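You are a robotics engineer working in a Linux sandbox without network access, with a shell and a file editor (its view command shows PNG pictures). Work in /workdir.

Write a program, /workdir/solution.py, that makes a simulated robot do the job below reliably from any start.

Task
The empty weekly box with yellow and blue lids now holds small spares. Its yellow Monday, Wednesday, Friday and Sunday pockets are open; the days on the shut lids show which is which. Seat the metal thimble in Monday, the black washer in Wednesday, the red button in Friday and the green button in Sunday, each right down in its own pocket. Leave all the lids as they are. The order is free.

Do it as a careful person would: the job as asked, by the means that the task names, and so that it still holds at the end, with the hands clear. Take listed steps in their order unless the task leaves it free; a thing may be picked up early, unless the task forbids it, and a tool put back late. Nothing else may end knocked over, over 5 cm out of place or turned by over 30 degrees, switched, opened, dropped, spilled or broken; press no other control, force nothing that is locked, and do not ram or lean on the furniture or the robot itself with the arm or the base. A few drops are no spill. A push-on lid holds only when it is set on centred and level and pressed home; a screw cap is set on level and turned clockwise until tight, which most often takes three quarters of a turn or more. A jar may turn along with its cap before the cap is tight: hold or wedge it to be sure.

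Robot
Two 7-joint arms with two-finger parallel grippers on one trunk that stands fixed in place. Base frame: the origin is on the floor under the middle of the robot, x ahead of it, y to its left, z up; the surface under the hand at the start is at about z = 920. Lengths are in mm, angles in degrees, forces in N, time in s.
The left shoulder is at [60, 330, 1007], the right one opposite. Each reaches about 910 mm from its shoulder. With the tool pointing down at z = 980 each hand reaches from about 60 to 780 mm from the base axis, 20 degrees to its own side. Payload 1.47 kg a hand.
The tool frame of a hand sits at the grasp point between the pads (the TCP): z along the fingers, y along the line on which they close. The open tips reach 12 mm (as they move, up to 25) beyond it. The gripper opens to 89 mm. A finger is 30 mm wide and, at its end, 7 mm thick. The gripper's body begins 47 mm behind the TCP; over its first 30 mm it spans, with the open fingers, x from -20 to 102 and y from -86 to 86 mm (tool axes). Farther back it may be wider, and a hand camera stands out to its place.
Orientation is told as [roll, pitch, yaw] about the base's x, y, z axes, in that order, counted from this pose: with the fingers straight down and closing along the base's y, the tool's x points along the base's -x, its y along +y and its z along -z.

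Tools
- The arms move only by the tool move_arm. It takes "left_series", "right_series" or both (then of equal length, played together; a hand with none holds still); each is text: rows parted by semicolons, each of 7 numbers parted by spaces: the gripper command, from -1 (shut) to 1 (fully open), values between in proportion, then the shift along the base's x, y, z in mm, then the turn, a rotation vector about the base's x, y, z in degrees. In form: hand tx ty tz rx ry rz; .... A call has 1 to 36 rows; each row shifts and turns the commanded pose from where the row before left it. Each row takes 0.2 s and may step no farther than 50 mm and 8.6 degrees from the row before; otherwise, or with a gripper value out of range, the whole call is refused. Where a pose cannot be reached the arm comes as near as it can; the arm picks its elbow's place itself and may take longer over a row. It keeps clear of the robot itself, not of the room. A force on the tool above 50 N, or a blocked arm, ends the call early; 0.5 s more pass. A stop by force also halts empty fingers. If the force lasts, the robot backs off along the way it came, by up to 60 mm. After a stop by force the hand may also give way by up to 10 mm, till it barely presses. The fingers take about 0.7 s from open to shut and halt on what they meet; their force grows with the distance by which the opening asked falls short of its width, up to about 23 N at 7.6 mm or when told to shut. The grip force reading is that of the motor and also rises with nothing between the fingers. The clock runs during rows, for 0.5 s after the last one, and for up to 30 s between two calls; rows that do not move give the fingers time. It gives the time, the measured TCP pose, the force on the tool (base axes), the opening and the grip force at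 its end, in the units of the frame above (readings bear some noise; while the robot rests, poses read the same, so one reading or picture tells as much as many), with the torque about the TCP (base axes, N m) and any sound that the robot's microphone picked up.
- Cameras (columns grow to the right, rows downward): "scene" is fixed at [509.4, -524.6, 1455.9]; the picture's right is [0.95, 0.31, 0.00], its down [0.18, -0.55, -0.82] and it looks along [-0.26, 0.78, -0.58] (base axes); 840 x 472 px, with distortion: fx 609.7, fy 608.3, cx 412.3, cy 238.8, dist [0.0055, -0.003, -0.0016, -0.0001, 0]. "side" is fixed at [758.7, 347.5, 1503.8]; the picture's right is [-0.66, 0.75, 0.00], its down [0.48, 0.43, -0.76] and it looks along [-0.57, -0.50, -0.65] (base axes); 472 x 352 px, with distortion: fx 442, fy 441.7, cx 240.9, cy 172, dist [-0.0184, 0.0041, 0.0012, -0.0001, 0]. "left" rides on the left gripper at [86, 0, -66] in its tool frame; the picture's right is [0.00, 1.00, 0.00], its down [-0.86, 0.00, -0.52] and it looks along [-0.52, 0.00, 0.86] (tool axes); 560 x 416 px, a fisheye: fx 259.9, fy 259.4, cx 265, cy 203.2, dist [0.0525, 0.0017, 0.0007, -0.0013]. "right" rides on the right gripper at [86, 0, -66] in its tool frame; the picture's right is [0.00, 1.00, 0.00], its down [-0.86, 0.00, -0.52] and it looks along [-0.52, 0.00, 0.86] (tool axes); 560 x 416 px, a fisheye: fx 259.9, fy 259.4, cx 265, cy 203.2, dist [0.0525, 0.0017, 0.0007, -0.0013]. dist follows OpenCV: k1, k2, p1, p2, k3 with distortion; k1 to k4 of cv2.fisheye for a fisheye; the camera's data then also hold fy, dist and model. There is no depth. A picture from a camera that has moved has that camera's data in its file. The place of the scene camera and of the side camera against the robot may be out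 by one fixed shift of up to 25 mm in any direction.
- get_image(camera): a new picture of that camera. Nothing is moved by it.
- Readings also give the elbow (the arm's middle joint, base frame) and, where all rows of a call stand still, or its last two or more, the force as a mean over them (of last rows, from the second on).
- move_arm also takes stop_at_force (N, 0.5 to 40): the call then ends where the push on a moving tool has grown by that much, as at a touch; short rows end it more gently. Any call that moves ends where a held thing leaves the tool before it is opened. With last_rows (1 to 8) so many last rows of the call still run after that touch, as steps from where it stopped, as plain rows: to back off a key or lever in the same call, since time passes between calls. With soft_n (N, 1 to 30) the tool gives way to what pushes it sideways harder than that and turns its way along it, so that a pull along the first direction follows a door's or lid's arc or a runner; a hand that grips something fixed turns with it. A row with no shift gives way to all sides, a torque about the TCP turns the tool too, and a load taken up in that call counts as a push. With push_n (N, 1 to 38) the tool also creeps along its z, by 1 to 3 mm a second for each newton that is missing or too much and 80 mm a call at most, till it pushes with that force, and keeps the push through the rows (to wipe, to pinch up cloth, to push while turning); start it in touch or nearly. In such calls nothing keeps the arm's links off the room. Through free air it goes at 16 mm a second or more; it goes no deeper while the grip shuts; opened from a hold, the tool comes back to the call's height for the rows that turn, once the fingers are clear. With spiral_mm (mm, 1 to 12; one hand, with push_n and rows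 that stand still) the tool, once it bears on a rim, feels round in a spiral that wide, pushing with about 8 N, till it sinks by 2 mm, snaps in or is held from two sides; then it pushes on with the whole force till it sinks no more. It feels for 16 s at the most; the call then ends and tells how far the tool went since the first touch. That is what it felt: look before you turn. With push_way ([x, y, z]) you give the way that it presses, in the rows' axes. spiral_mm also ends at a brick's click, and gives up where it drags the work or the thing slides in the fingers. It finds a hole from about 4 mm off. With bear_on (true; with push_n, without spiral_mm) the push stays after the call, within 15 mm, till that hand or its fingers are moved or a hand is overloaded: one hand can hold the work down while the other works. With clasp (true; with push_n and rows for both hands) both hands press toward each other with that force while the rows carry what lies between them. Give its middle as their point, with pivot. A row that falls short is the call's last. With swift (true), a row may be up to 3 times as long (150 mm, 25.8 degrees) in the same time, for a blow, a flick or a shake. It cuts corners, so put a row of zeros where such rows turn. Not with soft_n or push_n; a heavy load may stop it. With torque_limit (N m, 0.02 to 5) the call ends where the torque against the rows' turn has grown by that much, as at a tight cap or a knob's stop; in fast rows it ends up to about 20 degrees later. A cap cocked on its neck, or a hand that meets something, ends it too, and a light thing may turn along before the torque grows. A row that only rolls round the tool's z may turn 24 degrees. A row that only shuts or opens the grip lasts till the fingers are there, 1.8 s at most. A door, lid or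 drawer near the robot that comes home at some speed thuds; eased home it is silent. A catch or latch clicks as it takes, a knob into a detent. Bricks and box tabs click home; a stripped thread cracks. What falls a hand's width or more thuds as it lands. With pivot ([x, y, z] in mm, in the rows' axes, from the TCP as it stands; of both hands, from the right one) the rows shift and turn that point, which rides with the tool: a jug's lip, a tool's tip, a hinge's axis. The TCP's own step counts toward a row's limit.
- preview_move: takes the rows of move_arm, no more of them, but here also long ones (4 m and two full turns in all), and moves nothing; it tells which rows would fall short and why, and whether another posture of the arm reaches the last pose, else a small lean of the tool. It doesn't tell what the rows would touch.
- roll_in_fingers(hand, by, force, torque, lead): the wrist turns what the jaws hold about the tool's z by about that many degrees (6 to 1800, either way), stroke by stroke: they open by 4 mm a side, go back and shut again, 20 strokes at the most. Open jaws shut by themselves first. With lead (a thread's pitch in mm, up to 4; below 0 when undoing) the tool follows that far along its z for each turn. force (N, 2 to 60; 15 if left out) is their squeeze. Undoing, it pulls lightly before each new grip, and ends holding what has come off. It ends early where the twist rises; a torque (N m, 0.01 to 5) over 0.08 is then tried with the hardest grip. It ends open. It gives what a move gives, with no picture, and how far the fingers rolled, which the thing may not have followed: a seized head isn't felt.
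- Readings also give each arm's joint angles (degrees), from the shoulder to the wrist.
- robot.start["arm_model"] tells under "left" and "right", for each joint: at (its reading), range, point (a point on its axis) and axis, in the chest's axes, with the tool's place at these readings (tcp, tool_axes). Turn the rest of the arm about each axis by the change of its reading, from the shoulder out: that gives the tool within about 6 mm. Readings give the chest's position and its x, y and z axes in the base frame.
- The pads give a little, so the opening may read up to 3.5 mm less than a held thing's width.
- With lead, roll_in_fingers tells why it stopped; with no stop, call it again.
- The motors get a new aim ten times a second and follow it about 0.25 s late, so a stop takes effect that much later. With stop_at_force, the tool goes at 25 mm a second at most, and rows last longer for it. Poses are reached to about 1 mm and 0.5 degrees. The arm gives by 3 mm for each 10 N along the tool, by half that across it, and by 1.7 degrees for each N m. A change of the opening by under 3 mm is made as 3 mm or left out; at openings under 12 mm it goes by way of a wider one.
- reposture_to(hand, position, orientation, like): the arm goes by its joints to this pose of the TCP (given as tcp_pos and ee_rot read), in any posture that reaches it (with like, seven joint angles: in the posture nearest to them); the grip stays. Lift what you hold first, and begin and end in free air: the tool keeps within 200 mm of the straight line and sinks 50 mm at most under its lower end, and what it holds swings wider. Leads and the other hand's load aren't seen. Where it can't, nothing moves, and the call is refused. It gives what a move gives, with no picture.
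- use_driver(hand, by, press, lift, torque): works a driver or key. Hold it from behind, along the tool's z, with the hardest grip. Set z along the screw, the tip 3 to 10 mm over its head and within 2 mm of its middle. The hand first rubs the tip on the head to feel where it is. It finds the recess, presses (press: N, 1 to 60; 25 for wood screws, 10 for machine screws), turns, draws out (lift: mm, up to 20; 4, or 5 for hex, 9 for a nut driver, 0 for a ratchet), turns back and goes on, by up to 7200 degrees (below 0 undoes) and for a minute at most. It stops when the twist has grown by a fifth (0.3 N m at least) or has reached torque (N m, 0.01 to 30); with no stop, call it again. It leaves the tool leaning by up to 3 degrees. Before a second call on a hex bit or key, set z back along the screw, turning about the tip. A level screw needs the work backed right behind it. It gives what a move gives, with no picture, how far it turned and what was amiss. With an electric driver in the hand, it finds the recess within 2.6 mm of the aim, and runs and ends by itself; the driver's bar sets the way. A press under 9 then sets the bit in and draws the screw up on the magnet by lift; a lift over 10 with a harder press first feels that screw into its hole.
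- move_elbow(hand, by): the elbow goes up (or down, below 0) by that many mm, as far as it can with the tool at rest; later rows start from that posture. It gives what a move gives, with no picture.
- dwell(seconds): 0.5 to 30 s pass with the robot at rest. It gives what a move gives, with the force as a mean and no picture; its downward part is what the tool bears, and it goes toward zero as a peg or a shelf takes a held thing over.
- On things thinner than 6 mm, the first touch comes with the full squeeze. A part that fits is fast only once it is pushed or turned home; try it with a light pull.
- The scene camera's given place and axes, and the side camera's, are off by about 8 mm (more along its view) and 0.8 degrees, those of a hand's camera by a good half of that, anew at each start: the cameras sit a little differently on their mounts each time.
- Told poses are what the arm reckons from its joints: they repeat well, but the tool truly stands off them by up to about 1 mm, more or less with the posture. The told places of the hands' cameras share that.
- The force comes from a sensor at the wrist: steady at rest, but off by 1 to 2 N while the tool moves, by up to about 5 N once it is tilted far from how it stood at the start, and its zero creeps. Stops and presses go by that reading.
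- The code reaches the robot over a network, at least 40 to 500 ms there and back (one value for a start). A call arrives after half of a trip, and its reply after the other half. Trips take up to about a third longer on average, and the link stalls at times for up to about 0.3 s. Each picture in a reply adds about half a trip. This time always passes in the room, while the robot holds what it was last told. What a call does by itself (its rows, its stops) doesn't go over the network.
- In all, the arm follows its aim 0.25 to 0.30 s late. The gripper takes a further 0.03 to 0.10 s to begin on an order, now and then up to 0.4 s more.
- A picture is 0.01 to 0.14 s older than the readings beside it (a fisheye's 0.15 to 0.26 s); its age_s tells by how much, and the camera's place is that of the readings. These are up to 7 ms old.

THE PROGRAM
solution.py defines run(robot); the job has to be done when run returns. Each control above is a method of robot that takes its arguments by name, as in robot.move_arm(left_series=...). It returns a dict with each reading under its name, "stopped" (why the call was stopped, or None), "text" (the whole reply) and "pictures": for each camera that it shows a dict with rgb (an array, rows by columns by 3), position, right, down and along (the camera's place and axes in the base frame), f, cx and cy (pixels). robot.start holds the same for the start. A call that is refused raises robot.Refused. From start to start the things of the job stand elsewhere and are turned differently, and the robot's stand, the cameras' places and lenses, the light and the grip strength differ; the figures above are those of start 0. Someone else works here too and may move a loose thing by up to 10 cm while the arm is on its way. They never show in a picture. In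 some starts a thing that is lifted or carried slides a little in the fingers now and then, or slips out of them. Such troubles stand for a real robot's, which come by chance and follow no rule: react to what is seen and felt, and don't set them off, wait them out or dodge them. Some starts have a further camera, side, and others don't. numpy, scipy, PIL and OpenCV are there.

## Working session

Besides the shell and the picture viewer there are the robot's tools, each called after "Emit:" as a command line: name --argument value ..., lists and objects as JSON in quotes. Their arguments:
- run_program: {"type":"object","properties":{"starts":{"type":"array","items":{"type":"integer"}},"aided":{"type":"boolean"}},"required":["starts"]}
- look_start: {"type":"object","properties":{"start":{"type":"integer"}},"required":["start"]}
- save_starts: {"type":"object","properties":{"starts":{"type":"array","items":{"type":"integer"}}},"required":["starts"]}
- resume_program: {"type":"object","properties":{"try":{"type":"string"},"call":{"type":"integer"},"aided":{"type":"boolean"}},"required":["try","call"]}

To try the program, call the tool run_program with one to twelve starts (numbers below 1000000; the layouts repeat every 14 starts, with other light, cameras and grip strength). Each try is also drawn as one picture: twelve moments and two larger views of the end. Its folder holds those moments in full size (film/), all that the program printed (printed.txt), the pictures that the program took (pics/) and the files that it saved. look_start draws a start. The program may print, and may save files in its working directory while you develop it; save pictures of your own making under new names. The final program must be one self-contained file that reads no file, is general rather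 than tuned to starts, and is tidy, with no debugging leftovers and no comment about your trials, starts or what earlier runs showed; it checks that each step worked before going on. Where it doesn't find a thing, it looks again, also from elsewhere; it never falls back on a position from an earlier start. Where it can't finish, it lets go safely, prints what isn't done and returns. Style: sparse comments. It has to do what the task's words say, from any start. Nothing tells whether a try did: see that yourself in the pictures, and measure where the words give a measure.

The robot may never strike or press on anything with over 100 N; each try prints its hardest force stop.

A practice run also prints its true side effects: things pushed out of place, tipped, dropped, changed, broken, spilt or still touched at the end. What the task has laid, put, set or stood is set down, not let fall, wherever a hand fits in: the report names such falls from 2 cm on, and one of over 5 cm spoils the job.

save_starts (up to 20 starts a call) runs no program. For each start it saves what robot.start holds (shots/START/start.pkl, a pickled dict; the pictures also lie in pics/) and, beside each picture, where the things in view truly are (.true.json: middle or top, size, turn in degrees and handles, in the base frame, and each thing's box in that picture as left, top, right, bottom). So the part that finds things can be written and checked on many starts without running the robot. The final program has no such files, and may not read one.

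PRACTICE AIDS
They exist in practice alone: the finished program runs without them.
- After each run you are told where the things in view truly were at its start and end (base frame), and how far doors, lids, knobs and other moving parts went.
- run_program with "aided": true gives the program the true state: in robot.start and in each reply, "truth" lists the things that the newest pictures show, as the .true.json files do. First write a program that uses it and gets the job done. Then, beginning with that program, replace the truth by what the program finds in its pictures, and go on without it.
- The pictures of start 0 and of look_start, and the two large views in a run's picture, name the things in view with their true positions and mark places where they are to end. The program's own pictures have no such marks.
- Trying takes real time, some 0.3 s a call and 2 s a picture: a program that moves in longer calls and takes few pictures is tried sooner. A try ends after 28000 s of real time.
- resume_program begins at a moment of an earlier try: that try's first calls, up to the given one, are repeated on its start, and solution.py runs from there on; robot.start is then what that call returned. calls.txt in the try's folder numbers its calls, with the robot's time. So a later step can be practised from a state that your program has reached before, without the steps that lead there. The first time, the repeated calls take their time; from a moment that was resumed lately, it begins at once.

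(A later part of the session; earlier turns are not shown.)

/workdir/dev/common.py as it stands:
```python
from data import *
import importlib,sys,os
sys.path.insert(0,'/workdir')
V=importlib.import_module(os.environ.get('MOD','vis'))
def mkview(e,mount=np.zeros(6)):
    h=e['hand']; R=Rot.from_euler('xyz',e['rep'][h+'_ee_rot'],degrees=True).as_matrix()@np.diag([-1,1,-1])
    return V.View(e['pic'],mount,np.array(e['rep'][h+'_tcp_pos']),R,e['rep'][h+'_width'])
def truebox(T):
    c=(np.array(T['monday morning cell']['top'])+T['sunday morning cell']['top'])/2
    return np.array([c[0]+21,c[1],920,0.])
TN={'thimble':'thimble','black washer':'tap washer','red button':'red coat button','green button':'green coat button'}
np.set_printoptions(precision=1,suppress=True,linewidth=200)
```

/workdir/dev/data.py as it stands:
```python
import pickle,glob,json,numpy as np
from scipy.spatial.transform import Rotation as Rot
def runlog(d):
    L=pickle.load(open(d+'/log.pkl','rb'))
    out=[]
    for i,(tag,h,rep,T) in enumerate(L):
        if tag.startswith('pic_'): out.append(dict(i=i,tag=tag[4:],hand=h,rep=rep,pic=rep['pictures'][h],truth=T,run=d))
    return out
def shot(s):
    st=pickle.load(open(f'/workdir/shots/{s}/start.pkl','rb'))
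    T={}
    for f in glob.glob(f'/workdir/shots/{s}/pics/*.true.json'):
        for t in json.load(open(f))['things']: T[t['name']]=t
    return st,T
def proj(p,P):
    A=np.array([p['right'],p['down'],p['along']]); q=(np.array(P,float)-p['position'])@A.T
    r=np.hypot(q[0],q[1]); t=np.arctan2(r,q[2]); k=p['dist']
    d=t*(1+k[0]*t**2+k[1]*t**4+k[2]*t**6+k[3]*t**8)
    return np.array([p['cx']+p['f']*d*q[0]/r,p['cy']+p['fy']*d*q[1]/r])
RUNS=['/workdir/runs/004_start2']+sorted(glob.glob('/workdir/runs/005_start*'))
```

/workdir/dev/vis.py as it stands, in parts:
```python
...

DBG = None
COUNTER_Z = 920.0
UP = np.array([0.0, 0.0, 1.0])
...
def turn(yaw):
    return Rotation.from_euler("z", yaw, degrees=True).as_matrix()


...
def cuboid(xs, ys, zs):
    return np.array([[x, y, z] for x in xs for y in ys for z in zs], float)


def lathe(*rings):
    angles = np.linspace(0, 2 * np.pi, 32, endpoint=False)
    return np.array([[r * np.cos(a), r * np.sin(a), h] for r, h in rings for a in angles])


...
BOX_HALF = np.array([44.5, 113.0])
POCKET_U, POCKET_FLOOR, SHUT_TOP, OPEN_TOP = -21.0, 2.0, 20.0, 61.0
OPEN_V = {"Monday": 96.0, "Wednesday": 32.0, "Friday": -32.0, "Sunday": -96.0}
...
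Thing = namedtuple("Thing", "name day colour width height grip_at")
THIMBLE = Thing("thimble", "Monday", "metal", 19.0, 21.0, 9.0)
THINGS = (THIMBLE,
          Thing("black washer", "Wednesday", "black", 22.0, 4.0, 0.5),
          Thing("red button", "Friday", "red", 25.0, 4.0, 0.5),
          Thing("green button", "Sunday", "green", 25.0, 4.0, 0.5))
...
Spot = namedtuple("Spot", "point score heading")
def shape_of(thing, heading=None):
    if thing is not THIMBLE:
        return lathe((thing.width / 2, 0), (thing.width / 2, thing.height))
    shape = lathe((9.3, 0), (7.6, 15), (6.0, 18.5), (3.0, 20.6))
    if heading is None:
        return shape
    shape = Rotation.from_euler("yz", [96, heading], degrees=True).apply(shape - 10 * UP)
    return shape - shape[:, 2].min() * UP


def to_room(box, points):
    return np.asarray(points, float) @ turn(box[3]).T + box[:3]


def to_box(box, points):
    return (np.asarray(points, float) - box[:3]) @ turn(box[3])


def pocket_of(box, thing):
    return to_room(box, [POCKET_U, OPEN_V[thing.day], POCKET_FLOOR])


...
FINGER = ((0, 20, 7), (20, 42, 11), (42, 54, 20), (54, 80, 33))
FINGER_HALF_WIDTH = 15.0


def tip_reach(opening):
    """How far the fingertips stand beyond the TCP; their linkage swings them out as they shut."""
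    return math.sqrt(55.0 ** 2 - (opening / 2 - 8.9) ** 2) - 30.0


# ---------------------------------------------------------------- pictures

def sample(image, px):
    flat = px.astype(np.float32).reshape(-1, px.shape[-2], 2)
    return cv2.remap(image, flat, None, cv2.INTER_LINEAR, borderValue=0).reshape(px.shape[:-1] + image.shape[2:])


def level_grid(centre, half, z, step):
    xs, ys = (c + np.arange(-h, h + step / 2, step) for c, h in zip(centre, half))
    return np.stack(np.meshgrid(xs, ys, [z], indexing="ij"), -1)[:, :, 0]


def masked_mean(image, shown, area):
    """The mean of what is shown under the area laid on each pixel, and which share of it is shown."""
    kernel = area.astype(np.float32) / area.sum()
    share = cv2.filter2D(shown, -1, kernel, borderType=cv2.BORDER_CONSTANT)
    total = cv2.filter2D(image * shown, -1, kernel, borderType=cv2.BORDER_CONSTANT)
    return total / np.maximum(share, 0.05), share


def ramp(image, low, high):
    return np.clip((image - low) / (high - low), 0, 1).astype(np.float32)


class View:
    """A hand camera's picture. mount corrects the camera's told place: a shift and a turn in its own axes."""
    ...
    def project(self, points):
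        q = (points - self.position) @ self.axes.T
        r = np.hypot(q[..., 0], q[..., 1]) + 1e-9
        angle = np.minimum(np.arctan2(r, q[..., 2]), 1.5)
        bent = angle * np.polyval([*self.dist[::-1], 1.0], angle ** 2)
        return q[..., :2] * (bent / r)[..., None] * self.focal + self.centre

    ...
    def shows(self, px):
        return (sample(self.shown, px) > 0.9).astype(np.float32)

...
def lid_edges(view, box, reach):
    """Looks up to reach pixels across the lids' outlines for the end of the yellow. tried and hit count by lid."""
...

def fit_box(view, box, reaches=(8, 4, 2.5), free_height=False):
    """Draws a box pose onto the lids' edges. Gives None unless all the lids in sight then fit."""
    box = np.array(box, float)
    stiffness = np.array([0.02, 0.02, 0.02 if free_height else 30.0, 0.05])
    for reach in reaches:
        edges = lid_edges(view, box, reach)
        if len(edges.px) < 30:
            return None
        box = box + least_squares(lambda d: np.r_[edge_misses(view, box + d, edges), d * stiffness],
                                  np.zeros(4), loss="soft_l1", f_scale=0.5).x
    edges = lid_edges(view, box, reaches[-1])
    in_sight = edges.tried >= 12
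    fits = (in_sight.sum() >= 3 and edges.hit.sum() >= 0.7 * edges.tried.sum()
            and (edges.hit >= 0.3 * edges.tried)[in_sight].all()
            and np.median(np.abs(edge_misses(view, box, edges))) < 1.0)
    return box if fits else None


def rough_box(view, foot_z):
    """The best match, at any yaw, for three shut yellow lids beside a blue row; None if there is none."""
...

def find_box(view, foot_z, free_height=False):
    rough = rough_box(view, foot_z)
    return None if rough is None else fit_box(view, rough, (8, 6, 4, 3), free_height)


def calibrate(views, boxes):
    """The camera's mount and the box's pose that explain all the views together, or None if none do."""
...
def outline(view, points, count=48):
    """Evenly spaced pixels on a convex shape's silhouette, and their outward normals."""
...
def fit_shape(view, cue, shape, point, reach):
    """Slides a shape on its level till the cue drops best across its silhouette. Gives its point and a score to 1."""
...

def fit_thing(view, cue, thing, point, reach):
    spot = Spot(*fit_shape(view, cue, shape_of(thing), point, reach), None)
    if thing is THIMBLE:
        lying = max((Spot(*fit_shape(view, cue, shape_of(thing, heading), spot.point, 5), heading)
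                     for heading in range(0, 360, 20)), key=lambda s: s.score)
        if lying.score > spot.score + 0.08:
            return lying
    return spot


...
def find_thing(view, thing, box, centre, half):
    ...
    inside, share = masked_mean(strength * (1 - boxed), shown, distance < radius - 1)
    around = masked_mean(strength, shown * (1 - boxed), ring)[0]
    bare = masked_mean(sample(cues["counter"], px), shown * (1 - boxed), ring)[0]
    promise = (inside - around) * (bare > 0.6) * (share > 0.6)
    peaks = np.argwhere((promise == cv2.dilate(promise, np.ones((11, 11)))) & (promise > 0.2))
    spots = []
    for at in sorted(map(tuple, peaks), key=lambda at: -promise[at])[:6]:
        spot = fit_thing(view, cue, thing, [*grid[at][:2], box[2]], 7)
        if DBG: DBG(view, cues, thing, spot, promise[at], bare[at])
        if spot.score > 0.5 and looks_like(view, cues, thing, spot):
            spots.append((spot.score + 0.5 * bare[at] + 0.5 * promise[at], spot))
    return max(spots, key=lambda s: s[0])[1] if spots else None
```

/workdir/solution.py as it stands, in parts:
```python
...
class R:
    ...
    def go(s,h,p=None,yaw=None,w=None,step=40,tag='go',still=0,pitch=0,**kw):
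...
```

View /tmp/a.png

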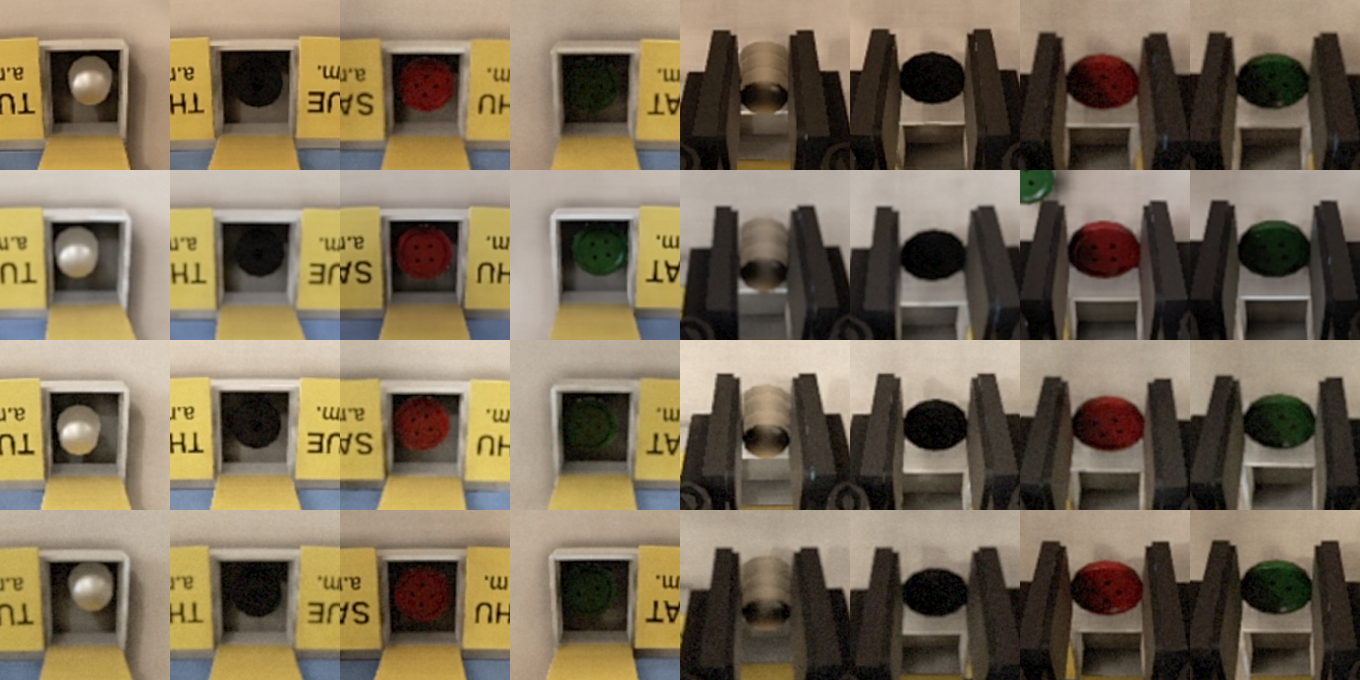

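```bash
cd /workdir/dev && cat > t_pk2.py <<'E'
from common import *
import cv2
cal=pickle.load(open('cal.pkl','rb'))
def feat(v,box,th,pk):
    cues=v.cues(np.array(box[:3])-[100,0,0])
    cue={'metal':cues['light'],'black':-2*cues['light']}.get(th.colour,cues[th.colour])
    p,sc=V.fit_shape(v,cue,V.shape_of(th),pk,8)
    px,_=V.outline(v,p+V.shape_of(th)); px=px.mean(0)+np.linspace(.1,.8,8)[:,None,None]*(px-px.mean(0))
    return '%s %.2f L%.2f c%.2f'%((p-pk)[:2],sc,np.median(V.sample(cues['light'],px)),np.median(V.sample(cues[th.colour],px)))
for d in RUNS[1:]:
    D=runlog(d); C=[e for e in D if e['tag']=='check']; F=[e for e in D if e['tag']=='front' and e['rep'][e['hand']+'_width']>10]
    for i,(e,th) in enumerate(zip(C,V.THINGS)):
        c=cal[d,e['hand']]; v=mkview(e,c[0]); box=c[1]
        s=d[-7:]+' '+th.name[:3]+' in: '+feat(v,box,th,V.pocket_of(box,th))
        if i: 
            e=C[i-1]; c=cal[d,e['hand']]; v=mkview(e,c[0]); box=c[1]
            s+='   empty: '+feat(v,box,th,V.pocket_of(box,th))
        else: s+='   empty: '+feat(v,box,th,V.pocket_of(box,V.THINGS[1]))
        e=F[i]; c=cal[d,e['hand']]; v=mkview(e,c[0]); cues=v.cues(np.array([*v.tcp[:2],920]))
        foot=v.tcp+v.tool_axes@[-6,0,V.tip_reach(v.opening)+th.grip_at]
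        p,sc=V.fit_shape(v,cues['metal' if i==0 else 'black'],V.shape_of(th),foot,8)
        s+='  held %s %.2f true %s'%((p-v.tcp)[:2],sc,np.array(e['truth'][TN[th.name]]['centre'])-v.tcp)
        print(s)
E
python3 t_pk2.py
```

```text
_start1 thi in: [-3.5  2.2] 0.93 L-0.22 c0.47   empty: [2.2 4. ] 0.29 L-0.75 c1.39  held [6.6 0. ] 0.87 true [  6.   -0.2 -22.3]
_start1 bla in: [-1.5  1. ] 0.73 L-2.68 c2.68   empty: [-6.  -2.8] 0.38 L-1.25 c1.25  held [ 4.8 -1.3] 0.93 true [  5.7   0.2 -23.7]
_start1 red in: [-1.2  0.5] 0.77 L-1.83 c1.26   empty: [-3.2 -1.2] 0.11 L-0.88 c-0.00  held [ 7.  -1.7] 0.74 true [  5.5   0.5 -23.6]
_start1 gre in: [ 0. -1.] 0.53 L-2.47 c0.54   empty: [ 1.  -5.2] 0.12 L-1.37 c-0.09  held [ 6.5 -1.5] 0.74 true [  6.    1.1 -23.8]
start10 thi in: [-3.  -3.8] 0.93 L-0.26 c0.64   empty: [1.2 3.8] 0.21 L-0.76 c1.26  held [ 9.5 -0.5] 0.91 true [  6.5  -0.2 -22.4]
start10 bla in: [-2.   1.8] 0.82 L-2.64 c2.64   empty: [-6.5 -2. ] 0.33 L-1.10 c1.10  held [ 8.  -0.8] 0.94 true [  6.2  -0.1 -23.4]
start10 red in: [-2.  -0.8] 0.80 L-1.85 c1.21   empty: [-3.5 -1.8] 0.06 L-0.88 c0.02  held [ 5.3 -1.4] 0.62 true [  5.7  -0.2 -23.3]
start10 gre in: [-3.5  1.8] 0.78 L-2.07 c1.53   empty: [0.2 0.5] 0.13 L-0.86 c-0.01  held [ 5.1 -1.2] 0.69 true [  5.3  -0.5 -23.6]
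_start3 thi in: [ 0.5 -2.8] 0.93 L-0.30 c1.02   empty: [2.8 2.8] 0.23 L-0.71 c1.42  held [7.6 0.7] 0.87 true [  5.7  -0.7 -22.8]
_start3 bla in: [-1.2  0. ] 0.71 L-2.55 c2.55   empty: [-6.  -2.5] 0.32 L-1.10 c1.10  held [8.  0.2] 0.92 true [  6.1  -0.7 -23.8]
_start3 red in: [-1.5 -2. ] 0.75 L-1.82 c1.09   empty: [-4.  -2.5] 0.06 L-0.97 c0.03  held [7.4 1.9] 0.77 true [  6.2   0.6 -22. ]
_start3 gre in: [-0.8 -2.5] 0.62 L-2.28 c0.55   empty: [0.8 1.8] 0.11 L-1.20 c-0.07  held [6.5 2.2] 0.78 true [  5.6   0.5 -23.1]
_start8 thi in: [-4.8  2.2] 0.76 L-0.22 c0.44   empty: [2.5 2.2] 0.28 L-0.73 c1.33  held [8.8 0.4] 0.91 true [  6.5   0.  -21.9]
_start8 bla in: [-1.5  1. ] 0.72 L-2.63 c2.63   empty: [-6.5 -3. ] 0.47 L-1.23 c1.23  held [ 7.  -0.3] 0.87 true [  5.2  -0.1 -22.8]
_start8 red in: [-0.8 -1.8] 0.73 L-1.99 c1.06   empty: [-3.2 -3.5] 0.08 L-0.85 c0.00  held [3.3 2.3] 0.64 true [  5.6   0.3 -23.6]
_start8 gre in: [-3.2 -2.8] 0.56 L-2.39 c0.69   empty: [-0.5  0.2] 0.14 L-1.26 c-0.06  held [3.  2.5] 0.64 true [  5.9   0.6 -23.6]
```

```bash
cd /workdir/dev && cat > t_pk3.py <<'E'
from common import *
import cv2
cal=pickle.load(open('cal.pkl','rb'))
S={1:[],2:[]}
for d in RUNS[1:]:
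    D=runlog(d)
    for e in D:
        if e['tag'] not in('low','front','hover'): continue
        c=cal[d,e['hand']]; v=mkview(e,c[0])
        if e['tag']=='front' and v.opening<10: continue
        i=min(range(4),key=lambda i:np.linalg.norm((np.array(e['truth'][TN[V.THINGS[i].name]]['centre'])-v.tcp)[:2]))
        if i==0: continue
        P=np.array(e['truth'][TN[V.THINGS[i].name]]['centre'])-[0,0,2]
        S[min(i,2)].append((e['tag'],v,v.cues(np.array([*v.tcp[:2],920]))['black'],P))
for k,rs in((1,(10.5,11,11.5)),(2,(11.5,12,12.5,13))):
  for r in rs:
    for h0,h1 in((0,4),(1,3),(0,2),(2,4)):
        o=''
        for tag in('hover','low','front'):
            R=[(lambda p,s:(*(p-P)[:2],s))(*V.fit_shape(v,cue,V.lathe((r,h0),(r,h1)),P,4)) for t,v,cue,P in S[k] if t==tag]
            R=np.array(R); o+=' | %s m %s sd %s sc %.2f'%(tag,R[:,:2].mean(0),R[:,:2].std(0),R[:,2].mean())
        print(k,r,h0,h1,o)
E
python3 t_pk3.py
```

```text
1 10.5 0 4  | hover m [ 0.4 -0.4] sd [0.9 0.4] sc 0.99 | low m [ 0.7 -0.4] sd [0.9 0.2] sc 0.99 | front m [ 0.9 -0.2] sd [1.  0.7] sc 0.99
1 10.5 1 3  | hover m [ 0.6 -0.4] sd [0.9 0.4] sc 1.00 | low m [ 0.7 -0.4] sd [0.9 0.2] sc 1.00 | front m [ 1.  -0.2] sd [1.1 0.6] sc 1.00
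1 10.5 0 2  | hover m [ 1.1 -0.4] sd [0.9 0.4] sc 1.00 | low m [ 1.5 -0.4] sd [1.  0.2] sc 1.00 | front m [ 2.1 -0.2] sd [1.1 0.6] sc 1.00
1 10.5 2 4  | hover m [ 0.  -0.4] sd [0.8 0.4] sc 0.99 | low m [-0.1 -0.4] sd [0.9 0.3] sc 1.00 | front m [ 0.  -0.3] sd [1.1 0.8] sc 1.00
1 11 0 4  | hover m [ 0.5 -0.4] sd [0.9 0.4] sc 0.95 | low m [ 0.7 -0.4] sd [0.9 0.2] sc 0.93 | front m [ 1.1 -0.4] sd [1.1 0.8] sc 0.90
1 11 1 3  | hover m [ 0.6 -0.4] sd [0.9 0.4] sc 0.98 | low m [ 0.8 -0.4] sd [1.  0.2] sc 0.99 | front m [ 1.1 -0.3] sd [1.1 0.8] sc 1.00
1 11 0 2  | hover m [ 1.2 -0.4] sd [0.9 0.4] sc 0.99 | low m [ 1.6 -0.4] sd [1.  0.2] sc 0.99 | front m [ 2.1 -0.2] sd [1.1 0.8] sc 1.00
1 11 2 4  | hover m [ 0.1 -0.4] sd [0.9 0.4] sc 0.98 | low m [ 0.  -0.4] sd [1.  0.3] sc 0.98 | front m [ 0.1 -0.4] sd [1.1 0.8] sc 0.99
1 11.5 0 4  | hover m [ 0.6 -0.4] sd [0.9 0.4] sc 0.83 | low m [ 0.5 -0.4] sd [1.  0.2] sc 0.73 | front m [0.4 0.4] sd [1.  2.5] sc 0.70
1 11.5 1 3  | hover m [ 0.6 -0.4] sd [0.9 0.4] sc 0.93 | low m [ 0.8 -0.4] sd [1.  0.2] sc 0.93 | front m [ 1.2 -0.2] sd [1.  0.7] sc 0.98
1 11.5 0 2  | hover m [ 1.2 -0.4] sd [0.9 0.4] sc 0.94 | low m [ 1.6 -0.4] sd [1.  0.2] sc 0.94 | front m [ 2.2 -0.2] sd [1.  0.7] sc 0.99
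1 11.5 2 4  | hover m [ 0.1 -0.4] sd [0.9 0.4] sc 0.91 | low m [ 0.  -0.4] sd [1.  0.3] sc 0.90 | front m [ 0.1 -0.4] sd [1.  0.7] sc 0.96
2 11.5 0 4  | hover m [0.2 0.1] sd [0.4 0.8] sc 0.93 | low m [-0.1 -0.1] sd [0.8 0.7] sc 0.92 | front m [ 0.  -0.4] sd [0.7 1. ] sc 0.96
2 11.5 1 3  | hover m [0.4 0.2] sd [0.4 0.7] sc 0.93 | low m [-0.1  0.2] sd [0.8 0.6] sc 0.89 | front m [-0.1 -0.1] sd [0.7 0.8] sc 0.96
2 11.5 0 2  | hover m [1.  0.3] sd [0.4 0.7] sc 0.93 | low m [0.7 0.2] sd [0.8 0.7] sc 0.87 | front m [ 0.9 -0. ] sd [0.8 0.8] sc 0.95
2 11.5 2 4  | hover m [-0.2  0.2] sd [0.4 0.8] sc 0.93 | low m [-0.8  0.1] sd [0.7 0.7] sc 0.90 | front m [-1.1 -0.2] sd [0.7 0.9] sc 0.97
2 12 0 4  | hover m [ 0.2 -0.1] sd [0.4 0.8] sc 0.90 | low m [-0.1 -0.2] sd [0.8 0.7] sc 0.87 | front m [ 0.1 -0.4] sd [0.8 1. ] sc 0.88
2 12 1 3  | hover m [ 0.3 -0.1] sd [0.5 0.8] sc 0.93 | low m [ 0.1 -0.1] sd [0.8 0.7] sc 0.92 | front m [ 0.1 -0.3] sd [0.7 0.9] sc 0.97
2 12 0 2  | hover m [ 0.9 -0.1] sd [0.4 0.8] sc 0.93 | low m [ 0.8 -0.1] sd [0.8 0.7] sc 0.92 | front m [ 1.1 -0.2] sd [0.8 0.9] sc 0.97
2 12 2 4  | hover m [-0.2 -0.1] sd [0.4 0.8] sc 0.92 | low m [-0.7 -0.1] sd [0.8 0.7] sc 0.92 | front m [-0.9 -0.4] sd [0.7 1. ] sc 0.97
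2 12.5 0 4  | hover m [ 0.2 -0.1] sd [0.4 0.8] sc 0.79 | low m [-0.4 -0.1] sd [1.  0.7] sc 0.70 | front m [-0.2  0.1] sd [1.2 1.8] sc 0.71
2 12.5 1 3  | hover m [ 0.2 -0.1] sd [0.4 0.8] sc 0.88 | low m [ 0.  -0.2] sd [0.8 0.7] sc 0.86 | front m [ 0.2 -0.3] sd [0.8 1.1] sc 0.95
2 12.5 0 2  | hover m [ 0.9 -0.1] sd [0.4 0.8] sc 0.89 | low m [ 0.8 -0.2] sd [0.8 0.7] sc 0.88 | front m [ 1.2 -0.4] sd [0.8 1. ] sc 0.96
2 12.5 2 4  | hover m [-0.3 -0.1] sd [0.4 0.8] sc 0.86 | low m [-0.8 -0.1] sd [0.7 0.7] sc 0.83 | front m [-0.8 -0.4] sd [0.7 1.2] sc 0.93
2 13 0 4  | hover m [-0.1  0.7] sd [0.4 1.3] sc 0.60 | low m [-1.8  0.8] sd [0.7 1.3] sc 0.54 | front m [0.4 0.3] sd [1.7 2.6] sc 0.61
2 13 1 3  | hover m [ 0.2 -0.1] sd [0.4 0.8] sc 0.74 | low m [-0.1  0.2] sd [0.8 0.8] sc 0.70 | front m [ 0.3 -0.3] sd [0.8 1.3] sc 0.84
2 13 0 2  | hover m [ 0.8 -0.1] sd [0.4 0.8] sc 0.77 | low m [ 0.7 -0.1] sd [0.8 0.7] sc 0.74 | front m [ 1.3 -0.3] sd [0.8 1. ] sc 0.89
2 13 2 4  | hover m [-0.4 -0.1] sd [0.4 0.8] sc 0.71 | low m [-1.   0.5] sd [0.8 1. ] sc 0.66 | front m [-0.8 -0.2] sd [0.8 1.4] sc 0.79
```

```bash
cd /workdir/dev && python3 - <<'E'
s=open('vis.py').read()
s=s.replace("DBG = None\n","").replace("        if DBG: DBG(view, cues, thing, spot, promise[at], bare[at])\n","")
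s=s.replace('''        return lathe((thing.width / 2, 0), (thing.width / 2, thing.height))
''','''        return lathe((thing.width / 2 - 0.5, 1), (thing.width / 2 - 0.5, thing.height - 1))
''')
s=s.replace('''def fit_box(view, box, reaches=(8, 4, 2.5), free_height=False):''','''def fit_box(view, box, free_height=False, fewest_lids=3):''')
s=s.replace('''    for reach in reaches:
''','''    for reach in (8, 6, 4, 3):
''').replace("edges = lid_edges(view, box, reaches[-1])","edges = lid_edges(view, box, 3)")
s=s.replace("fits = (in_sight.sum() >= 3 and","fits = (in_sight.sum() >= fewest_lids and").replace("edges))) < 1.0)","edges))) < 1.3)")
s=s.replace('''def find_box(view, foot_z, free_height=False):
    rough = rough_box(view, foot_z)
    return None if rough is None else fit_box(view, rough, (8, 6, 4, 3), free_height)
''','''def find_box(view, last, free_height=False):
    """The box's pose, near its last one or else anywhere in the view; None if it isn't seen."""
    box = None if last is None else fit_box(view, last, free_height)
    if box is None:
        rough = rough_box(view, COUNTER_Z if last is None else last[2])
        box = None if rough is None else fit_box(view, rough, free_height)
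    return box
''')
i=s.index("def fit_thing(")
s=s[:i]+'''def fit_thing(view, cue, thing, point, reach, may_lie):
    spot = Spot(*fit_shape(view, cue, shape_of(thing), point, reach), None)
    if thing is THIMBLE and may_lie:
        lying = max((Spot(*fit_shape(view, cue, shape_of(thing, heading), spot.point, 5), heading)
                     for heading in range(0, 360, 20)), key=lambda s: s.score)
        if lying.score > spot.score + 0.1:
            return lying
    return spot


def within(view, cues, thing, spot):
    """The cues' values inside a spot's silhouette, or None if it is mostly hidden."""
    px, _ = outline(view, spot.point + shape_of(thing, spot.heading))
    px = px.mean(0) + np.linspace(0.1, 0.8, 8)[:, None, None] * (px - px.mean(0))
    shown = view.shows(px) > 0
    return {name: sample(cue, px)[shown] for name, cue in cues.items()} if shown.mean() > 0.5 else None


def looks_like(thing, inside):
    if inside is None:
        return False
    light, tint = np.median(inside["light"]), np.median(inside["tint"])
    if thing is THIMBLE:
        sheen = np.percentile(inside["light"], 98) - np.percentile(inside["light"], 20)
        return light > -0.85 and tint < 0.11 and sheen > 0.25
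    if thing.colour == "black":
        return light < -1.3 and tint < 0.12
    return np.median(inside[thing.colour]) > 0.5


def find_thing(view, thing, box, centre, half, may_lie=False):
    """The thing's best match on the counter within half of centre, or None."""
    step, radius = 1.5, thing.width / 2
    cues = view.cues(np.array([*centre[:2], box[2]]))
    grid = level_grid(centre, np.add(half, 25), box[2] + 0.6 * thing.height, step)
    px = view.project(grid)
    shown = view.shows(px)
    flat = {name: sample(cue, px) for name, cue in cues.items()}
    hull = cv2.convexHull(view.project(to_room(box, cuboid((-41, 41), (-113, 113), (0, SHUT_TOP)))).astype(np.int32))
    unboxed = 1 - sample(cv2.fillConvexPoly(np.zeros_like(view.shown), hull, 1), px)
    if thing is THIMBLE:
        # It mirrors the counter, so it shows a deeper shade of the counter's own colour.
        warmth = cv2.morphologyEx(flat["warmth"], cv2.MORPH_CLOSE, np.ones((7, 7)))
        usual = cv2.medianBlur((ramp(warmth, -0.5, 0.5) * 255).astype(np.uint8), 31) / 255 - 0.5
        grey = ramp(-flat["tint"], -0.17, -0.12) * ramp(flat["light"], -1.2, -0.9)
        strength, cue = ramp(warmth - usual, 0.015, 0.07) * grey, cues["metal"]
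    elif thing.colour == "black":
        strength, cue = ramp(flat["black"], 0.8, 1.3) * ramp(-flat["tint"], -0.2, -0.12), cues["black"]
    else:
        strength, cue = ramp(flat[thing.colour], 0.25, 0.65), cues[thing.colour] + cues["black"] / 2
    distance = np.linalg.norm(level_grid((0, 0), (30, 30), 0, step), axis=2)
    ring = (distance > radius + 5) & (distance < radius + 12)
    filled, share = masked_mean(strength * unboxed, shown, distance < radius - 1)
    around = masked_mean(strength, shown * unboxed, ring)[0]
    bare = masked_mean(flat["counter"], shown * unboxed, ring)[0]
    promise = (filled - around) * (bare > 0.6) * (share > 0.6)
    peaks = np.argwhere((promise == cv2.dilate(promise, np.ones((11, 11)))) & (promise > 0.45))
    spots = []
    for at in sorted(map(tuple, peaks), key=lambda at: -promise[at])[:6]:
        spot = fit_thing(view, cue, thing, [*grid[at][:2], box[2]], 7, may_lie)
        if spot.score > 0.55 and looks_like(thing, within(view, cues, thing, spot)):
            spots.append((spot.score + promise[at] + bare[at], spot))
    return max(spots, key=lambda s: s[0])[1] if spots else None


def in_pocket(view, thing, box):
    """Whether the thing shows its whole silhouette on the floor of its pocket."""
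    cues = view.cues(to_room(box, [-100, 0, 0]))
    cue = {"metal": cues["light"], "black": 2 * cues["black"]}.get(thing.colour, cues[thing.colour])
    spot = fit_thing(view, cue, thing, pocket_of(box, thing), 7, True)
    inside = within(view, cues, thing, spot)
    if inside is None or spot.score < 0.5:
        return False
    if thing is THIMBLE:
        return np.median(inside["light"]) > -0.7
    return np.median(inside[thing.colour]) > (2.0 if thing.colour == "black" else 0.3)


def held_offset(view, thing, box):
    """Where a held disc sits ahead of and beside the TCP, along the box's u and v; None if that doesn't show."""
    expected = view.tcp + turn(box[3]) @ [AHEAD, 0, -tip_reach(view.opening) - thing.grip_at]
    cue = view.cues(np.array([*view.tcp[:2], box[2]]))["black"]
    point, score = fit_shape(view, cue, shape_of(thing), expected, 8)
    ahead, beside, _ = (point - view.tcp) @ turn(box[3])
    return np.array([ahead, beside]) if score > 0.75 and abs(beside) < 2.5 else None
'''
s=s.replace('''FINGER_HALF_WIDTH = 15.0
''','''FINGER_HALF_WIDTH = 15.0
# A thing is taken this far ahead of the TCP, so that the fingers stay off the open lid when it is over its pocket.
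AHEAD = 6.0
''')
s=s.replace('''22.0, 4.0, 0.5)''','''22.0, 4.0, 0.2)''').replace('''25.0, 4.0, 0.5)''','''25.0, 4.0, 0.2)''').replace("19.0, 21.0, 9.0)","19.0, 21.0, 7.5)")
open('vis.py','w').write(s)
E
cat > ctl.py <<'E'


# ---------------------------------------------------------------- the arms

SHOULDERS = {"left": np.array([60.0, 330.0]), "right": np.array([60.0, -330.0])}
EASY_REACH = 600.0
FULL_OPENING, PICK_OPENING, SHUT_OPENING = 88.8, 38.0, 5.0


class Setback(Exception):
    """A step did not work out."""


def require(condition, otherwise):
    if not condition:
        raise Setback(otherwise)


class Arm:
    def __init__(self, robot, side):
        self.robot, self.side = robot, side
        self.outward = 1 if side == "left" else -1
        self.mount = np.zeros(6)
        self.asked_opening = FULL_OPENING
        self.read(robot.start)
        self.aim = self.tcp

    def read(self, reply):
        self.tcp = np.array(reply[f"{self.side}_tcp_pos"], float)
        self.attitude = Rotation.from_euler("xyz", reply[f"{self.side}_ee_rot"], degrees=True)
        self.force = np.array(reply[f"{self.side}_force"], float)
        self.opening = reply[f"{self.side}_width"]

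    def holds(self):
        return self.asked_opening == SHUT_OPENING and self.opening > SHUT_OPENING + 5

    def distance(self, points):
        return max(np.linalg.norm(point[:2] - SHOULDERS[self.side]) for point in points)

    def series(self, to, yaw, pitch, step):
        shift, spin = to - self.aim, np.zeros(3)
        if yaw is not None:
            attitude = Rotation.from_euler("yz", [pitch, yaw], degrees=True)
            spin = (attitude * self.attitude.inv()).as_rotvec(degrees=True)
        count = min(math.ceil(max(np.linalg.norm(shift) / step, np.linalg.norm(spin) / 8, 1)), 35)
        grip = 2 * self.asked_opening / FULL_OPENING - 1
        rows = [[grip, *shift / count, *spin / count]] * count + [[grip] + [0] * 6]
        return {f"{self.side}_series": ";".join(" ".join(f"{value:.4f}" for value in row) for row in rows)}

    def reaches(self, to, yaw):
        return "fall short" not in self.robot.preview_move(**self.series(to, yaw, 0, 40))["text"]

    def send(self, to, yaw=None, pitch=0, step=40, **stops):
        """Moves in a straight line. Gives whether it got there without a stop."""
        reply = self.robot.move_arm(**self.series(to, yaw, pitch, step), **stops)
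        self.read(reply)
        arrived = reply["stopped"] is None and np.linalg.norm(self.tcp - to) < 4
        # Counting half of each miss takes out the arm's steady offset without chasing its play.
        self.aim = (to + self.tcp) / 2 if arrived else self.tcp
        return arrived

    def move(self, to, yaw=None, **how):
        require(self.send(to, yaw, **how), f"the {self.side} hand was stopped on its way")

    def settle(self, to, yaw):
        for _ in range(4):
            self.move(to, yaw, step=3, stop_at_force=3)
            if np.linalg.norm((self.tcp - to)[:2]) < 0.6:
                return

    def lower(self, z, force):
        """Creeps down to a height. Gives whether it touched something first."""
        return not self.send(np.array([*self.aim[:2], z]), step=1, stop_at_force=force)

    def rise(self, z):
        if self.tcp[2] < z - 5:
            self.send(np.array([*self.aim[:2], z]), step=25)

    def grip(self, opening):
        self.asked_opening = opening
        self.send(self.aim)

    def look(self):
        picture = self.robot.get_image(camera=self.side)["pictures"][self.side]
        return View(picture, self.mount, self.tcp, self.attitude.as_matrix() @ np.diag([-1, 1, -1]), self.opening)

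    def park(self):
        self.rise(COUNTER_Z + 180)
        self.asked_opening = FULL_OPENING
        self.send(np.array([300, self.outward * 380, COUNTER_Z + 230]), 0)


# ---------------------------------------------------------------- planning a grip

def heading_of(yaw):
    return turn(yaw)[:, 0]


def footprint(tcp, yaw, thick, margin=0.0):
    """Points on the counter's level under both fingers, opened for a pick."""
    along = np.linspace(-1, 1, 9) * (FINGER_HALF_WIDTH + margin)
    across = PICK_OPENING / 2 + np.linspace(0, thick + margin, 5)
    return tcp + cuboid(along, np.r_[across, -across], [0]) @ turn(yaw).T


def gap_to(points, middle, half):
    beyond = np.abs(points[:, :2] - middle) - half
    return (np.linalg.norm(np.maximum(beyond, 0), axis=1) + np.minimum(beyond.max(1), 0)).min()


def room_for_fingers(box, tcp, yaw):
    """The least gap between the fingers, with their tips on the counter, and the box or its open lids."""
    gaps = []
    for low, _, thick in FINGER:
        points = to_box(box, footprint(tcp, yaw, thick))
        gaps.append(gap_to(points, (-4.5, 0), (4, BOX_HALF[1])))
        if low <= SHUT_TOP:
            gaps.append(gap_to(points, (0, 0), BOX_HALF))
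    return min(gaps)


def grip_yaws(arm, view, box, spot):
    """The yaws at which the fingers fit round a thing, the best first."""
    counter = view.cues(spot.point)["counter"]
    rated = []
    for yaw in box[3] + arm.outward * np.arange(-30, 150, 15):
        tcp = spot.point - AHEAD * heading_of(yaw)
        room = room_for_fingers(box, tcp, yaw)
        px = view.project(footprint(tcp, yaw, FINGER[1][2], margin=4))
        clutter = np.mean((1 - sample(counter, px)) * view.shows(px))
        askew = 0 if spot.heading is None else abs(math.sin(math.radians(yaw - spot.heading)))
        if room > 1:
            rated.append((min(room, 9) / 6 - 3 * clutter - 3 * askew - abs(yaw - box[3]) / 200, yaw))
    return [yaw for _, yaw in sorted(rated, reverse=True)]


# ---------------------------------------------------------------- the job

# Heights over the counter: of the TCP for looking, of a carried thing's foot, of the fingertips for letting go.
SURVEY_HEIGHT, HOVER_HEIGHT, LOW_HEIGHT, CARRY_HEIGHT, RELEASE_HEIGHT = 180.0, 100.0, 55.0, 38.0, 21.6
LANE_U, LANE_V = -85.0, 155.0
# Places of the TCP in the box's frame, with v and yaw counted toward the arm's own side.
CALIBRATION_POSES = ((-31, 20, 100, -30, 0), (-31, 20, 100, 60, 0), (-51, 20, 110, 0, -20), (-60, 60, 180, 0, 0))
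SURVEY_PLACES = ((-60, 60), (-170, 40), (-130, 240), (20, 220))
ATTEMPTS = 6


class Job:
    def __init__(self, robot):
        self.arms = [Arm(robot, side) for side in SHOULDERS]
        self.arm = None
        self.box = None
        self.spots = {}
        self.handled = set()
        self.way_back = []
        self.counter_z = COUNTER_Z

    def sight_box(self):
        """Gets a first idea of the box's pose, from where the hands stand or else from a sweep over the counter."""
        for place in (None, (480, 60), (600, 60), (380, 60), (480, 280)):
            for arm in self.arms:
                if place is not None:
                    self.park_all_but(arm)
                    arm.send(np.array([place[0], arm.outward * place[1], COUNTER_Z + 230]), 0)
                box = find_box(arm.look(), None, free_height=True)
                if box is not None:
                    self.box = np.array([*box[:2], COUNTER_Z, box[3]])
                    return
        raise Setback("the box was not found")

    def park_all_but(self, arm):
        for other in self.arms:
            if other is not arm:
                other.park()

    def hand_over_to(self, arm):
        """Makes an arm the working one, and learns from views of the box how its camera really sits."""
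        if arm is self.arm:
            return
        self.arm = None
        self.park_all_but(arm)
        arm.mount, views, boxes = np.zeros(6), [], []
        for u, v, h, yaw, pitch in CALIBRATION_POSES:
            arm.send(to_room(self.box, [u, arm.outward * v, h]), self.box[3] + arm.outward * yaw, pitch)
            view = arm.look()
            box = find_box(view, self.box, free_height=True)
            if box is not None:
                views.append(view)
                boxes.append(box)
        result = calibrate(views, boxes) if len(views) >= 3 else None
        if result is None:
            self.box = None
            raise Setback(f"the {arm.side} camera's views of the box don't agree")
        arm.mount, self.box = result
        self.arm = arm

    def arm_for(self, *points):
        if self.arm is not None and self.arm.distance(points) < EASY_REACH:
            return self.arm
        return min(self.arms, key=lambda arm: arm.distance(points))

    def look(self):
        """A view from the working hand. The box's pose is brought up to date if the view shows it."""
        view = self.arm.look()
        box = find_box(view, self.box)
        if box is not None:
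            self.box = box
        return view

    def locate(self, thing):
        """Surveys the counter, from more and more places, till the thing is seen."""
        first = self.arm or self.arm_for(pocket_of(self.box, thing))
        for arm in sorted(self.arms, key=lambda arm: arm is not first):
            self.hand_over_to(arm)
            for u, v in SURVEY_PLACES:
                arm.rise(self.box[2] + SURVEY_HEIGHT)
                arm.asked_opening = FULL_OPENING
                arm.send(to_room(self.box, [u, arm.outward * v, SURVEY_HEIGHT]), self.box[3])
                view = self.look()
                spot = find_thing(view, thing, self.box, to_room(self.box, [-80, 0, 0]), (220, 400),
                                  thing in self.handled)
                if spot is not None:
                    return spot
        raise Setback("it was not found")

    def find_again(self, view, thing, spot, half):
        seen = find_thing(view, thing, self.box, spot.point, (half, half), thing in self.handled)
        require(seen is not None, "it is no longer where it was seen")
        return seen, np.linalg.norm(seen.point - spot.point)

    def approach(self, thing):
        """Brings the open fingers just over the thing, following it if it is moved. Gives its spot and the yaw."""
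        spot = self.locate(thing)
        for _ in range(4):
            self.hand_over_to(self.arm_for(spot.point, pocket_of(self.box, thing)))
            arm, yaw = self.arm, self.box[3]
            arm.rise(self.box[2] + HOVER_HEIGHT)
            arm.asked_opening = PICK_OPENING
            arm.move(spot.point + HOVER_HEIGHT * UP, yaw)
            view = self.look()
            spot, moved = self.find_again(view, thing, spot, 130)
            if moved > 25:
                continue
            yaw = next((yaw for yaw in grip_yaws(arm, view, self.box, spot)
                        if arm.reaches(spot.point + LOW_HEIGHT * UP, yaw)), None)
            require(yaw is not None, "there is no room for the fingers round it")
            tcp = spot.point - AHEAD * heading_of(yaw)
            arm.move(tcp + HOVER_HEIGHT * UP, yaw)
            arm.move(tcp + LOW_HEIGHT * UP, yaw, step=5, stop_at_force=4)
            spot, moved = self.find_again(arm.look(), thing, spot, 30)
            if moved < 6:
                return spot, yaw
        raise Setback("it keeps showing in other places")

    def take(self, thing):
        """Feels for the counter with the fingertips, backs off to the thing's grip height and shuts on it."""
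        spot, yaw = self.approach(thing)
        arm, reach = self.arm, tip_reach(PICK_OPENING)
        arm.move(spot.point - AHEAD * heading_of(yaw) + (reach + 5) * UP, yaw, step=5, stop_at_force=4)
        require(arm.lower(self.box[2] + reach - 5, 2.5), "the counter was not felt")
        self.counter_z = arm.tcp[2] - reach
        self.foot_below_tips = thing.grip_at if spot.heading is None else 2.0
        grasp = np.array([*arm.aim[:2], self.tcp_z(self.foot_below_tips, thing.width)])
        arm.move(grasp, yaw)
        self.handled.add(thing)
        self.way_back = [(grasp, yaw)]
        arm.grip(SHUT_OPENING)
        least = thing.width - (4.5 if thing is THIMBLE else 1.5)
        require(least < arm.opening < thing.width + 2.5 and arm.force[2] < 3, "the grip did not sit right")

    def tcp_z(self, tip_height, opening):
        return self.counter_z + tip_height + tip_reach(opening)

    def carry(self, u, v, yaw):
        arm = self.arm
        to = to_room(self.box, [u, v, 0])
        to[2] = self.tcp_z(CARRY_HEIGHT + self.foot_below_tips, arm.opening)
        arrived = arm.send(to, yaw, step=20)
        require(arm.holds(), "it slipped out of the fingers")
        require(arrived, "the hand was stopped while carrying it")
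        self.way_back.append((to, yaw))

    def bring_before_pocket(self, thing):
        """Carries the thing low and round the box, so that a slip drops it neither far nor into another pocket."""
        grasp, yaw = self.way_back[0]
        u, v, _ = to_box(self.box, grasp)
        self.carry(u, v, yaw)
        if u > -BOX_HALF[0]:
            v = math.copysign(max(abs(v), LANE_V), v)
            self.carry(u, v, yaw)
        if u > LANE_U:
            self.carry(LANE_U, v, yaw)
        self.carry(LANE_U, OPEN_V[thing.day], self.box[3])

    def refit_box(self):
        view = self.arm.look()
        box = fit_box(view, self.box, fewest_lids=2)
        require(box is not None, "the box is no longer where it was seen")
        self.box = box
        return view

    def put_in(self, thing):
        arm, v = self.arm, OPEN_V[thing.day]
        self.bring_before_pocket(thing)
        view = self.refit_box()
        offset = None if thing is THIMBLE else held_offset(view, thing, self.box)
        ahead, beside = (AHEAD, 0) if offset is None else offset
        require(ahead > 1.5, "it sits too far back in the fingers")
        u, v = POCKET_U - max(ahead + 1, 5), v - beside
        if abs(to_box(self.box, arm.tcp)[1] - v) > 4:
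            self.carry(LANE_U, v, self.box[3])
        self.carry(u, v, self.box[3])
        self.refit_box()
        release_z = self.tcp_z(RELEASE_HEIGHT, arm.opening)
        arm.settle(np.array([*to_room(self.box, [u, v, 0])[:2], release_z + 5]), self.box[3])
        if arm.lower(release_z, 2):
            require(arm.tcp[2] < release_z + 2, "it met something above the pocket")
        arm.grip(arm.opening + 6)
        arm.move(arm.aim - 5 * heading_of(self.box[3]) + 55 * UP, step=20)

    def back_off(self):
        """Sets a held thing down where it was taken from, and lifts the hand clear."""
        arm = self.arm
        if arm is None:
            return
        if arm.holds():
            for to, yaw in self.way_back[:0:-1]:
                arm.send(to, yaw, step=20)
            arm.send(*self.way_back[0], step=4, stop_at_force=3)
            arm.grip(PICK_OPENING)
        arm.rise(self.box[2] + HOVER_HEIGHT)

    def is_seated(self, thing):
        self.hand_over_to(self.arm_for(pocket_of(self.box, thing)))
        for u in (15, -5):
            self.arm.asked_opening = FULL_OPENING
            self.arm.rise(self.box[2] + HOVER_HEIGHT)
            self.arm.send(to_room(self.box, [u, OPEN_V[thing.day], HOVER_HEIGHT]), self.box[3])
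            if in_pocket(self.look(), thing, self.box):
                return True
        return False

    def seat(self, thing):
        for attempt in range(ATTEMPTS + 1):
            try:
                if self.box is None:
                    self.sight_box()
                if thing in self.handled and self.is_seated(thing):
                    return True
                if attempt < ATTEMPTS:
                    self.take(thing)
                    self.put_in(thing)
            except Setback as setback:
                print(f"{thing.name}: {setback}")
                self.back_off()
        return False


def run(robot):
    job, left = Job(robot), list(THINGS)
    try:
        for thing in THINGS:
            if job.seat(thing):
                left.remove(thing)
    except robot.Refused as refusal:
        print(f"The robot refused a move: {refusal}")
        job.back_off()
    job.park_all_but(None)
    for thing in left:
        print(f"Not done: the {thing.name} is not seated in {thing.day}.")
    if not left:
        print("All four things are seated.")
E
cat > devlog.py <<'E'


# ---- dev logging
import pickle as _pk, traceback as _tb
_OUT = open('out.txt', 'w'); _LOG = []
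def _say(*a): print(*a, file=_OUT, flush=True)
np.set_printoptions(precision=1, suppress=True, linewidth=200)
def _wrap(name, fmt):
    f = globals()[name]
    def g(*a, **k):
        r = f(*a, **k); _say('   ', name, fmt(a, r)); return r
    globals()[name] = g
_wrap('find_box', lambda a, r: r)
_wrap('fit_box', lambda a, r: r if r is not None else 'None')
_wrap('calibrate', lambda a, r: (len(a[0]), r))
_wrap('find_thing', lambda a, r: (a[1].name, r and (r.point, round(r.score, 2), r.heading)))
_wrap('in_pocket', lambda a, r: (a[1].name, r))
_wrap('held_offset', lambda a, r: r)
_wrap('grip_yaws', lambda a, r: np.array(r))
_send, _look, _run, _print = Arm.send, Arm.look, run, print
def _s(self, to, yaw=None, pitch=0, step=40, **k):
    r = _send(self, to, yaw, pitch, step, **k)
    _say(_tb.extract_stack()[-2].name, _tb.extract_stack()[-3].name, self.side[0], _T.get('time_s'), self.tcp, 'err', self.tcp - to, 'yaw', yaw if yaw is None else round(yaw, 1), 'F', self.force, 'w', self.opening, '' if r else 'STOP ' + str(_T.get('stopped'))[:70], *[l for l in _T['text'].split('\n') if 'sound' in l or 'heard' in l])
    return r
def _l(self):
    v = _look(self)
    _LOG.append(dict(hand=self.side, tag=_tb.extract_stack()[-3].name + '/' + _tb.extract_stack()[-2].name, pic=_T['pic'], mount=self.mount, tcp=v.tcp, axes=v.tool_axes, opening=v.opening, box=_J[0].box, truth=_T.get('truth')))
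    _say('  PIC', len(_LOG) - 1, _LOG[-1]['tag']); return v
Arm.send, Arm.look = _s, _l
_T, _J = {}, []
_init = Job.__init__
def _i(self, robot): _init(self, robot); _J.append(self)
Job.__init__ = _i
class _Spy:
    def __init__(s, r): s.r = r
    def __getattr__(s, n): return getattr(s.r, n)
    def move_arm(s, **k): r = s.r.move_arm(**k); _T.update(r); return r
    def get_image(s, camera): r = s.r.get_image(camera=camera); _T['pic'] = r['pictures'][camera]; _T['truth'] = r.get('truth'); return r
_back = Job.back_off
def _b(self): _say('SETBACK', _tb.format_exc().strip().split('\n')[-1]); _back(self)
Job.back_off = _b
def run(robot):
    try: _run(_Spy(robot))
    finally: _pk.dump(_LOG, open('views.pkl', 'wb'))
E
cat > build.sh <<'E'
#!/bin/bash
cd /workdir/dev
if [ "$1" = final ]; then cat vis.py ctl.py > ../solution.py; else cat vis.py ctl.py devlog.py > ../solution.py; fi
cat vis.py ctl.py > full.py
python3 -m py_compile ../solution.py && (python3 -m pyflakes full.py 2>/dev/null; wc -l ../solution.py)
E
chmod +x build.sh; ./build.sh
cat > t_all.py <<'E'
from common import *
cal=pickle.load(open('cal.pkl','rb'))
R={}
def rec(k,sp,P,tag):
    if sp is None: print('MISS',k,tag); return
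    e=(sp.point-P)[:2]
    if np.linalg.norm(e)>6: print('BAD',k,tag,e,sp.score); return
    R.setdefault(k,[]).append((*e,sp.score))
for d in RUNS[1:]:
    D=runlog(d)
    for e in D:
        c=cal[d,e['hand']]; v=mkview(e,c[0]); box=c[1]
        for th in V.THINGS:
            P=np.array(e['truth'][TN[th.name]]['centre']); inbox=(abs(V.to_box(box,P)[:2])<V.BOX_HALF).all()
            if e['tag']=='survey':
                sp=V.find_thing(v,th,box,box[:2]-[80,0],(220,400))
                if inbox:
                    if sp: print('FALSE',d,th.name,sp)
                else: rec((th.name,'survey'),sp,P,d)
            if e['tag'] in('hover','low') and np.linalg.norm((P-v.tcp)[:2])<15:
                rec((th.name,e['tag']),V.find_thing(v,th,box,P,(130,130) if e['tag']=='hover' else (30,30)),P,d)
            if e['tag']=='check' and abs(V.pocket_of(box,th)[1]-v.tcp[1])<80 and V.in_pocket(v,th,box)!=inbox: print('POCKET',d,e['i'],th.name,inbox)
for k,r in R.items(): r=np.array(r); print(k,len(r),r[:,:2].mean(0),r[:,:2].std(0),'%.2f'%r[:,2].min())
for s in range(14):
    st,T=shot(s); v=mkview(dict(hand='left',rep=st,pic=st['pictures']['left'])); box=V.find_box(v,None,True)
    if box is None: print(s,'nobox'); continue
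    for th in V.THINGS: rec((th.name,'start'),V.find_thing(v,th,box,box[:2]-[80,0],(220,400)),np.array(T[TN[th.name]]['centre'])+(box-truebox(T))[:3],s)
E
python3 t_all.py
```

```text
836 ../solution.py
FALSE /workdir/runs/005_start1 thimble Spot(point=array([564.1, 166.2, 920.8]), score=0.5692101120948792, heading=None)
FALSE /workdir/runs/005_start3 thimble Spot(point=array([ 431.9, -252. ,  919.6]), score=0.6440437436103821, heading=None)
FALSE /workdir/runs/005_start8 thimble Spot(point=array([ 383.9, -200.7,  918.5]), score=0.6521998047828674, heading=None)
('thimble', 'survey') 4 [-0.4  0.1] [1.  0.8] 0.81
('black washer', 'survey') 4 [ 0.3 -0.9] [0.7 1. ] 0.99
('red button', 'survey') 8 [ 0.  -0.6] [0.5 0.6] 0.97
('green button', 'survey') 8 [ 0.7 -0.9] [0.8 0.6] 0.98
('thimble', 'hover') 4 [0.8 0.2] [0.7 0.7] 0.63
('thimble', 'low') 4 [ 0.7 -1.1] [1.1 0.4] 0.74
('black washer', 'hover') 4 [ 0.2 -0.4] [0.6 0.4] 0.99
('black washer', 'low') 4 [ 0.2 -0.4] [0.6 0.3] 0.99
('red button', 'hover') 5 [ 0.9 -0.2] [0.3 0.6] 0.97
('red button', 'low') 5 [ 0.5 -0.2] [0.4 0.6] 0.97
('green button', 'hover') 4 [0.4 0.1] [0.4 0.9] 0.98
('green button', 'low') 4 [0.6 0. ] [0.4 0.8] 0.98
2 nobox
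BAD ('thimble', 'start') 6 [ -46.5 -557.2] 0.9572954177856445
```

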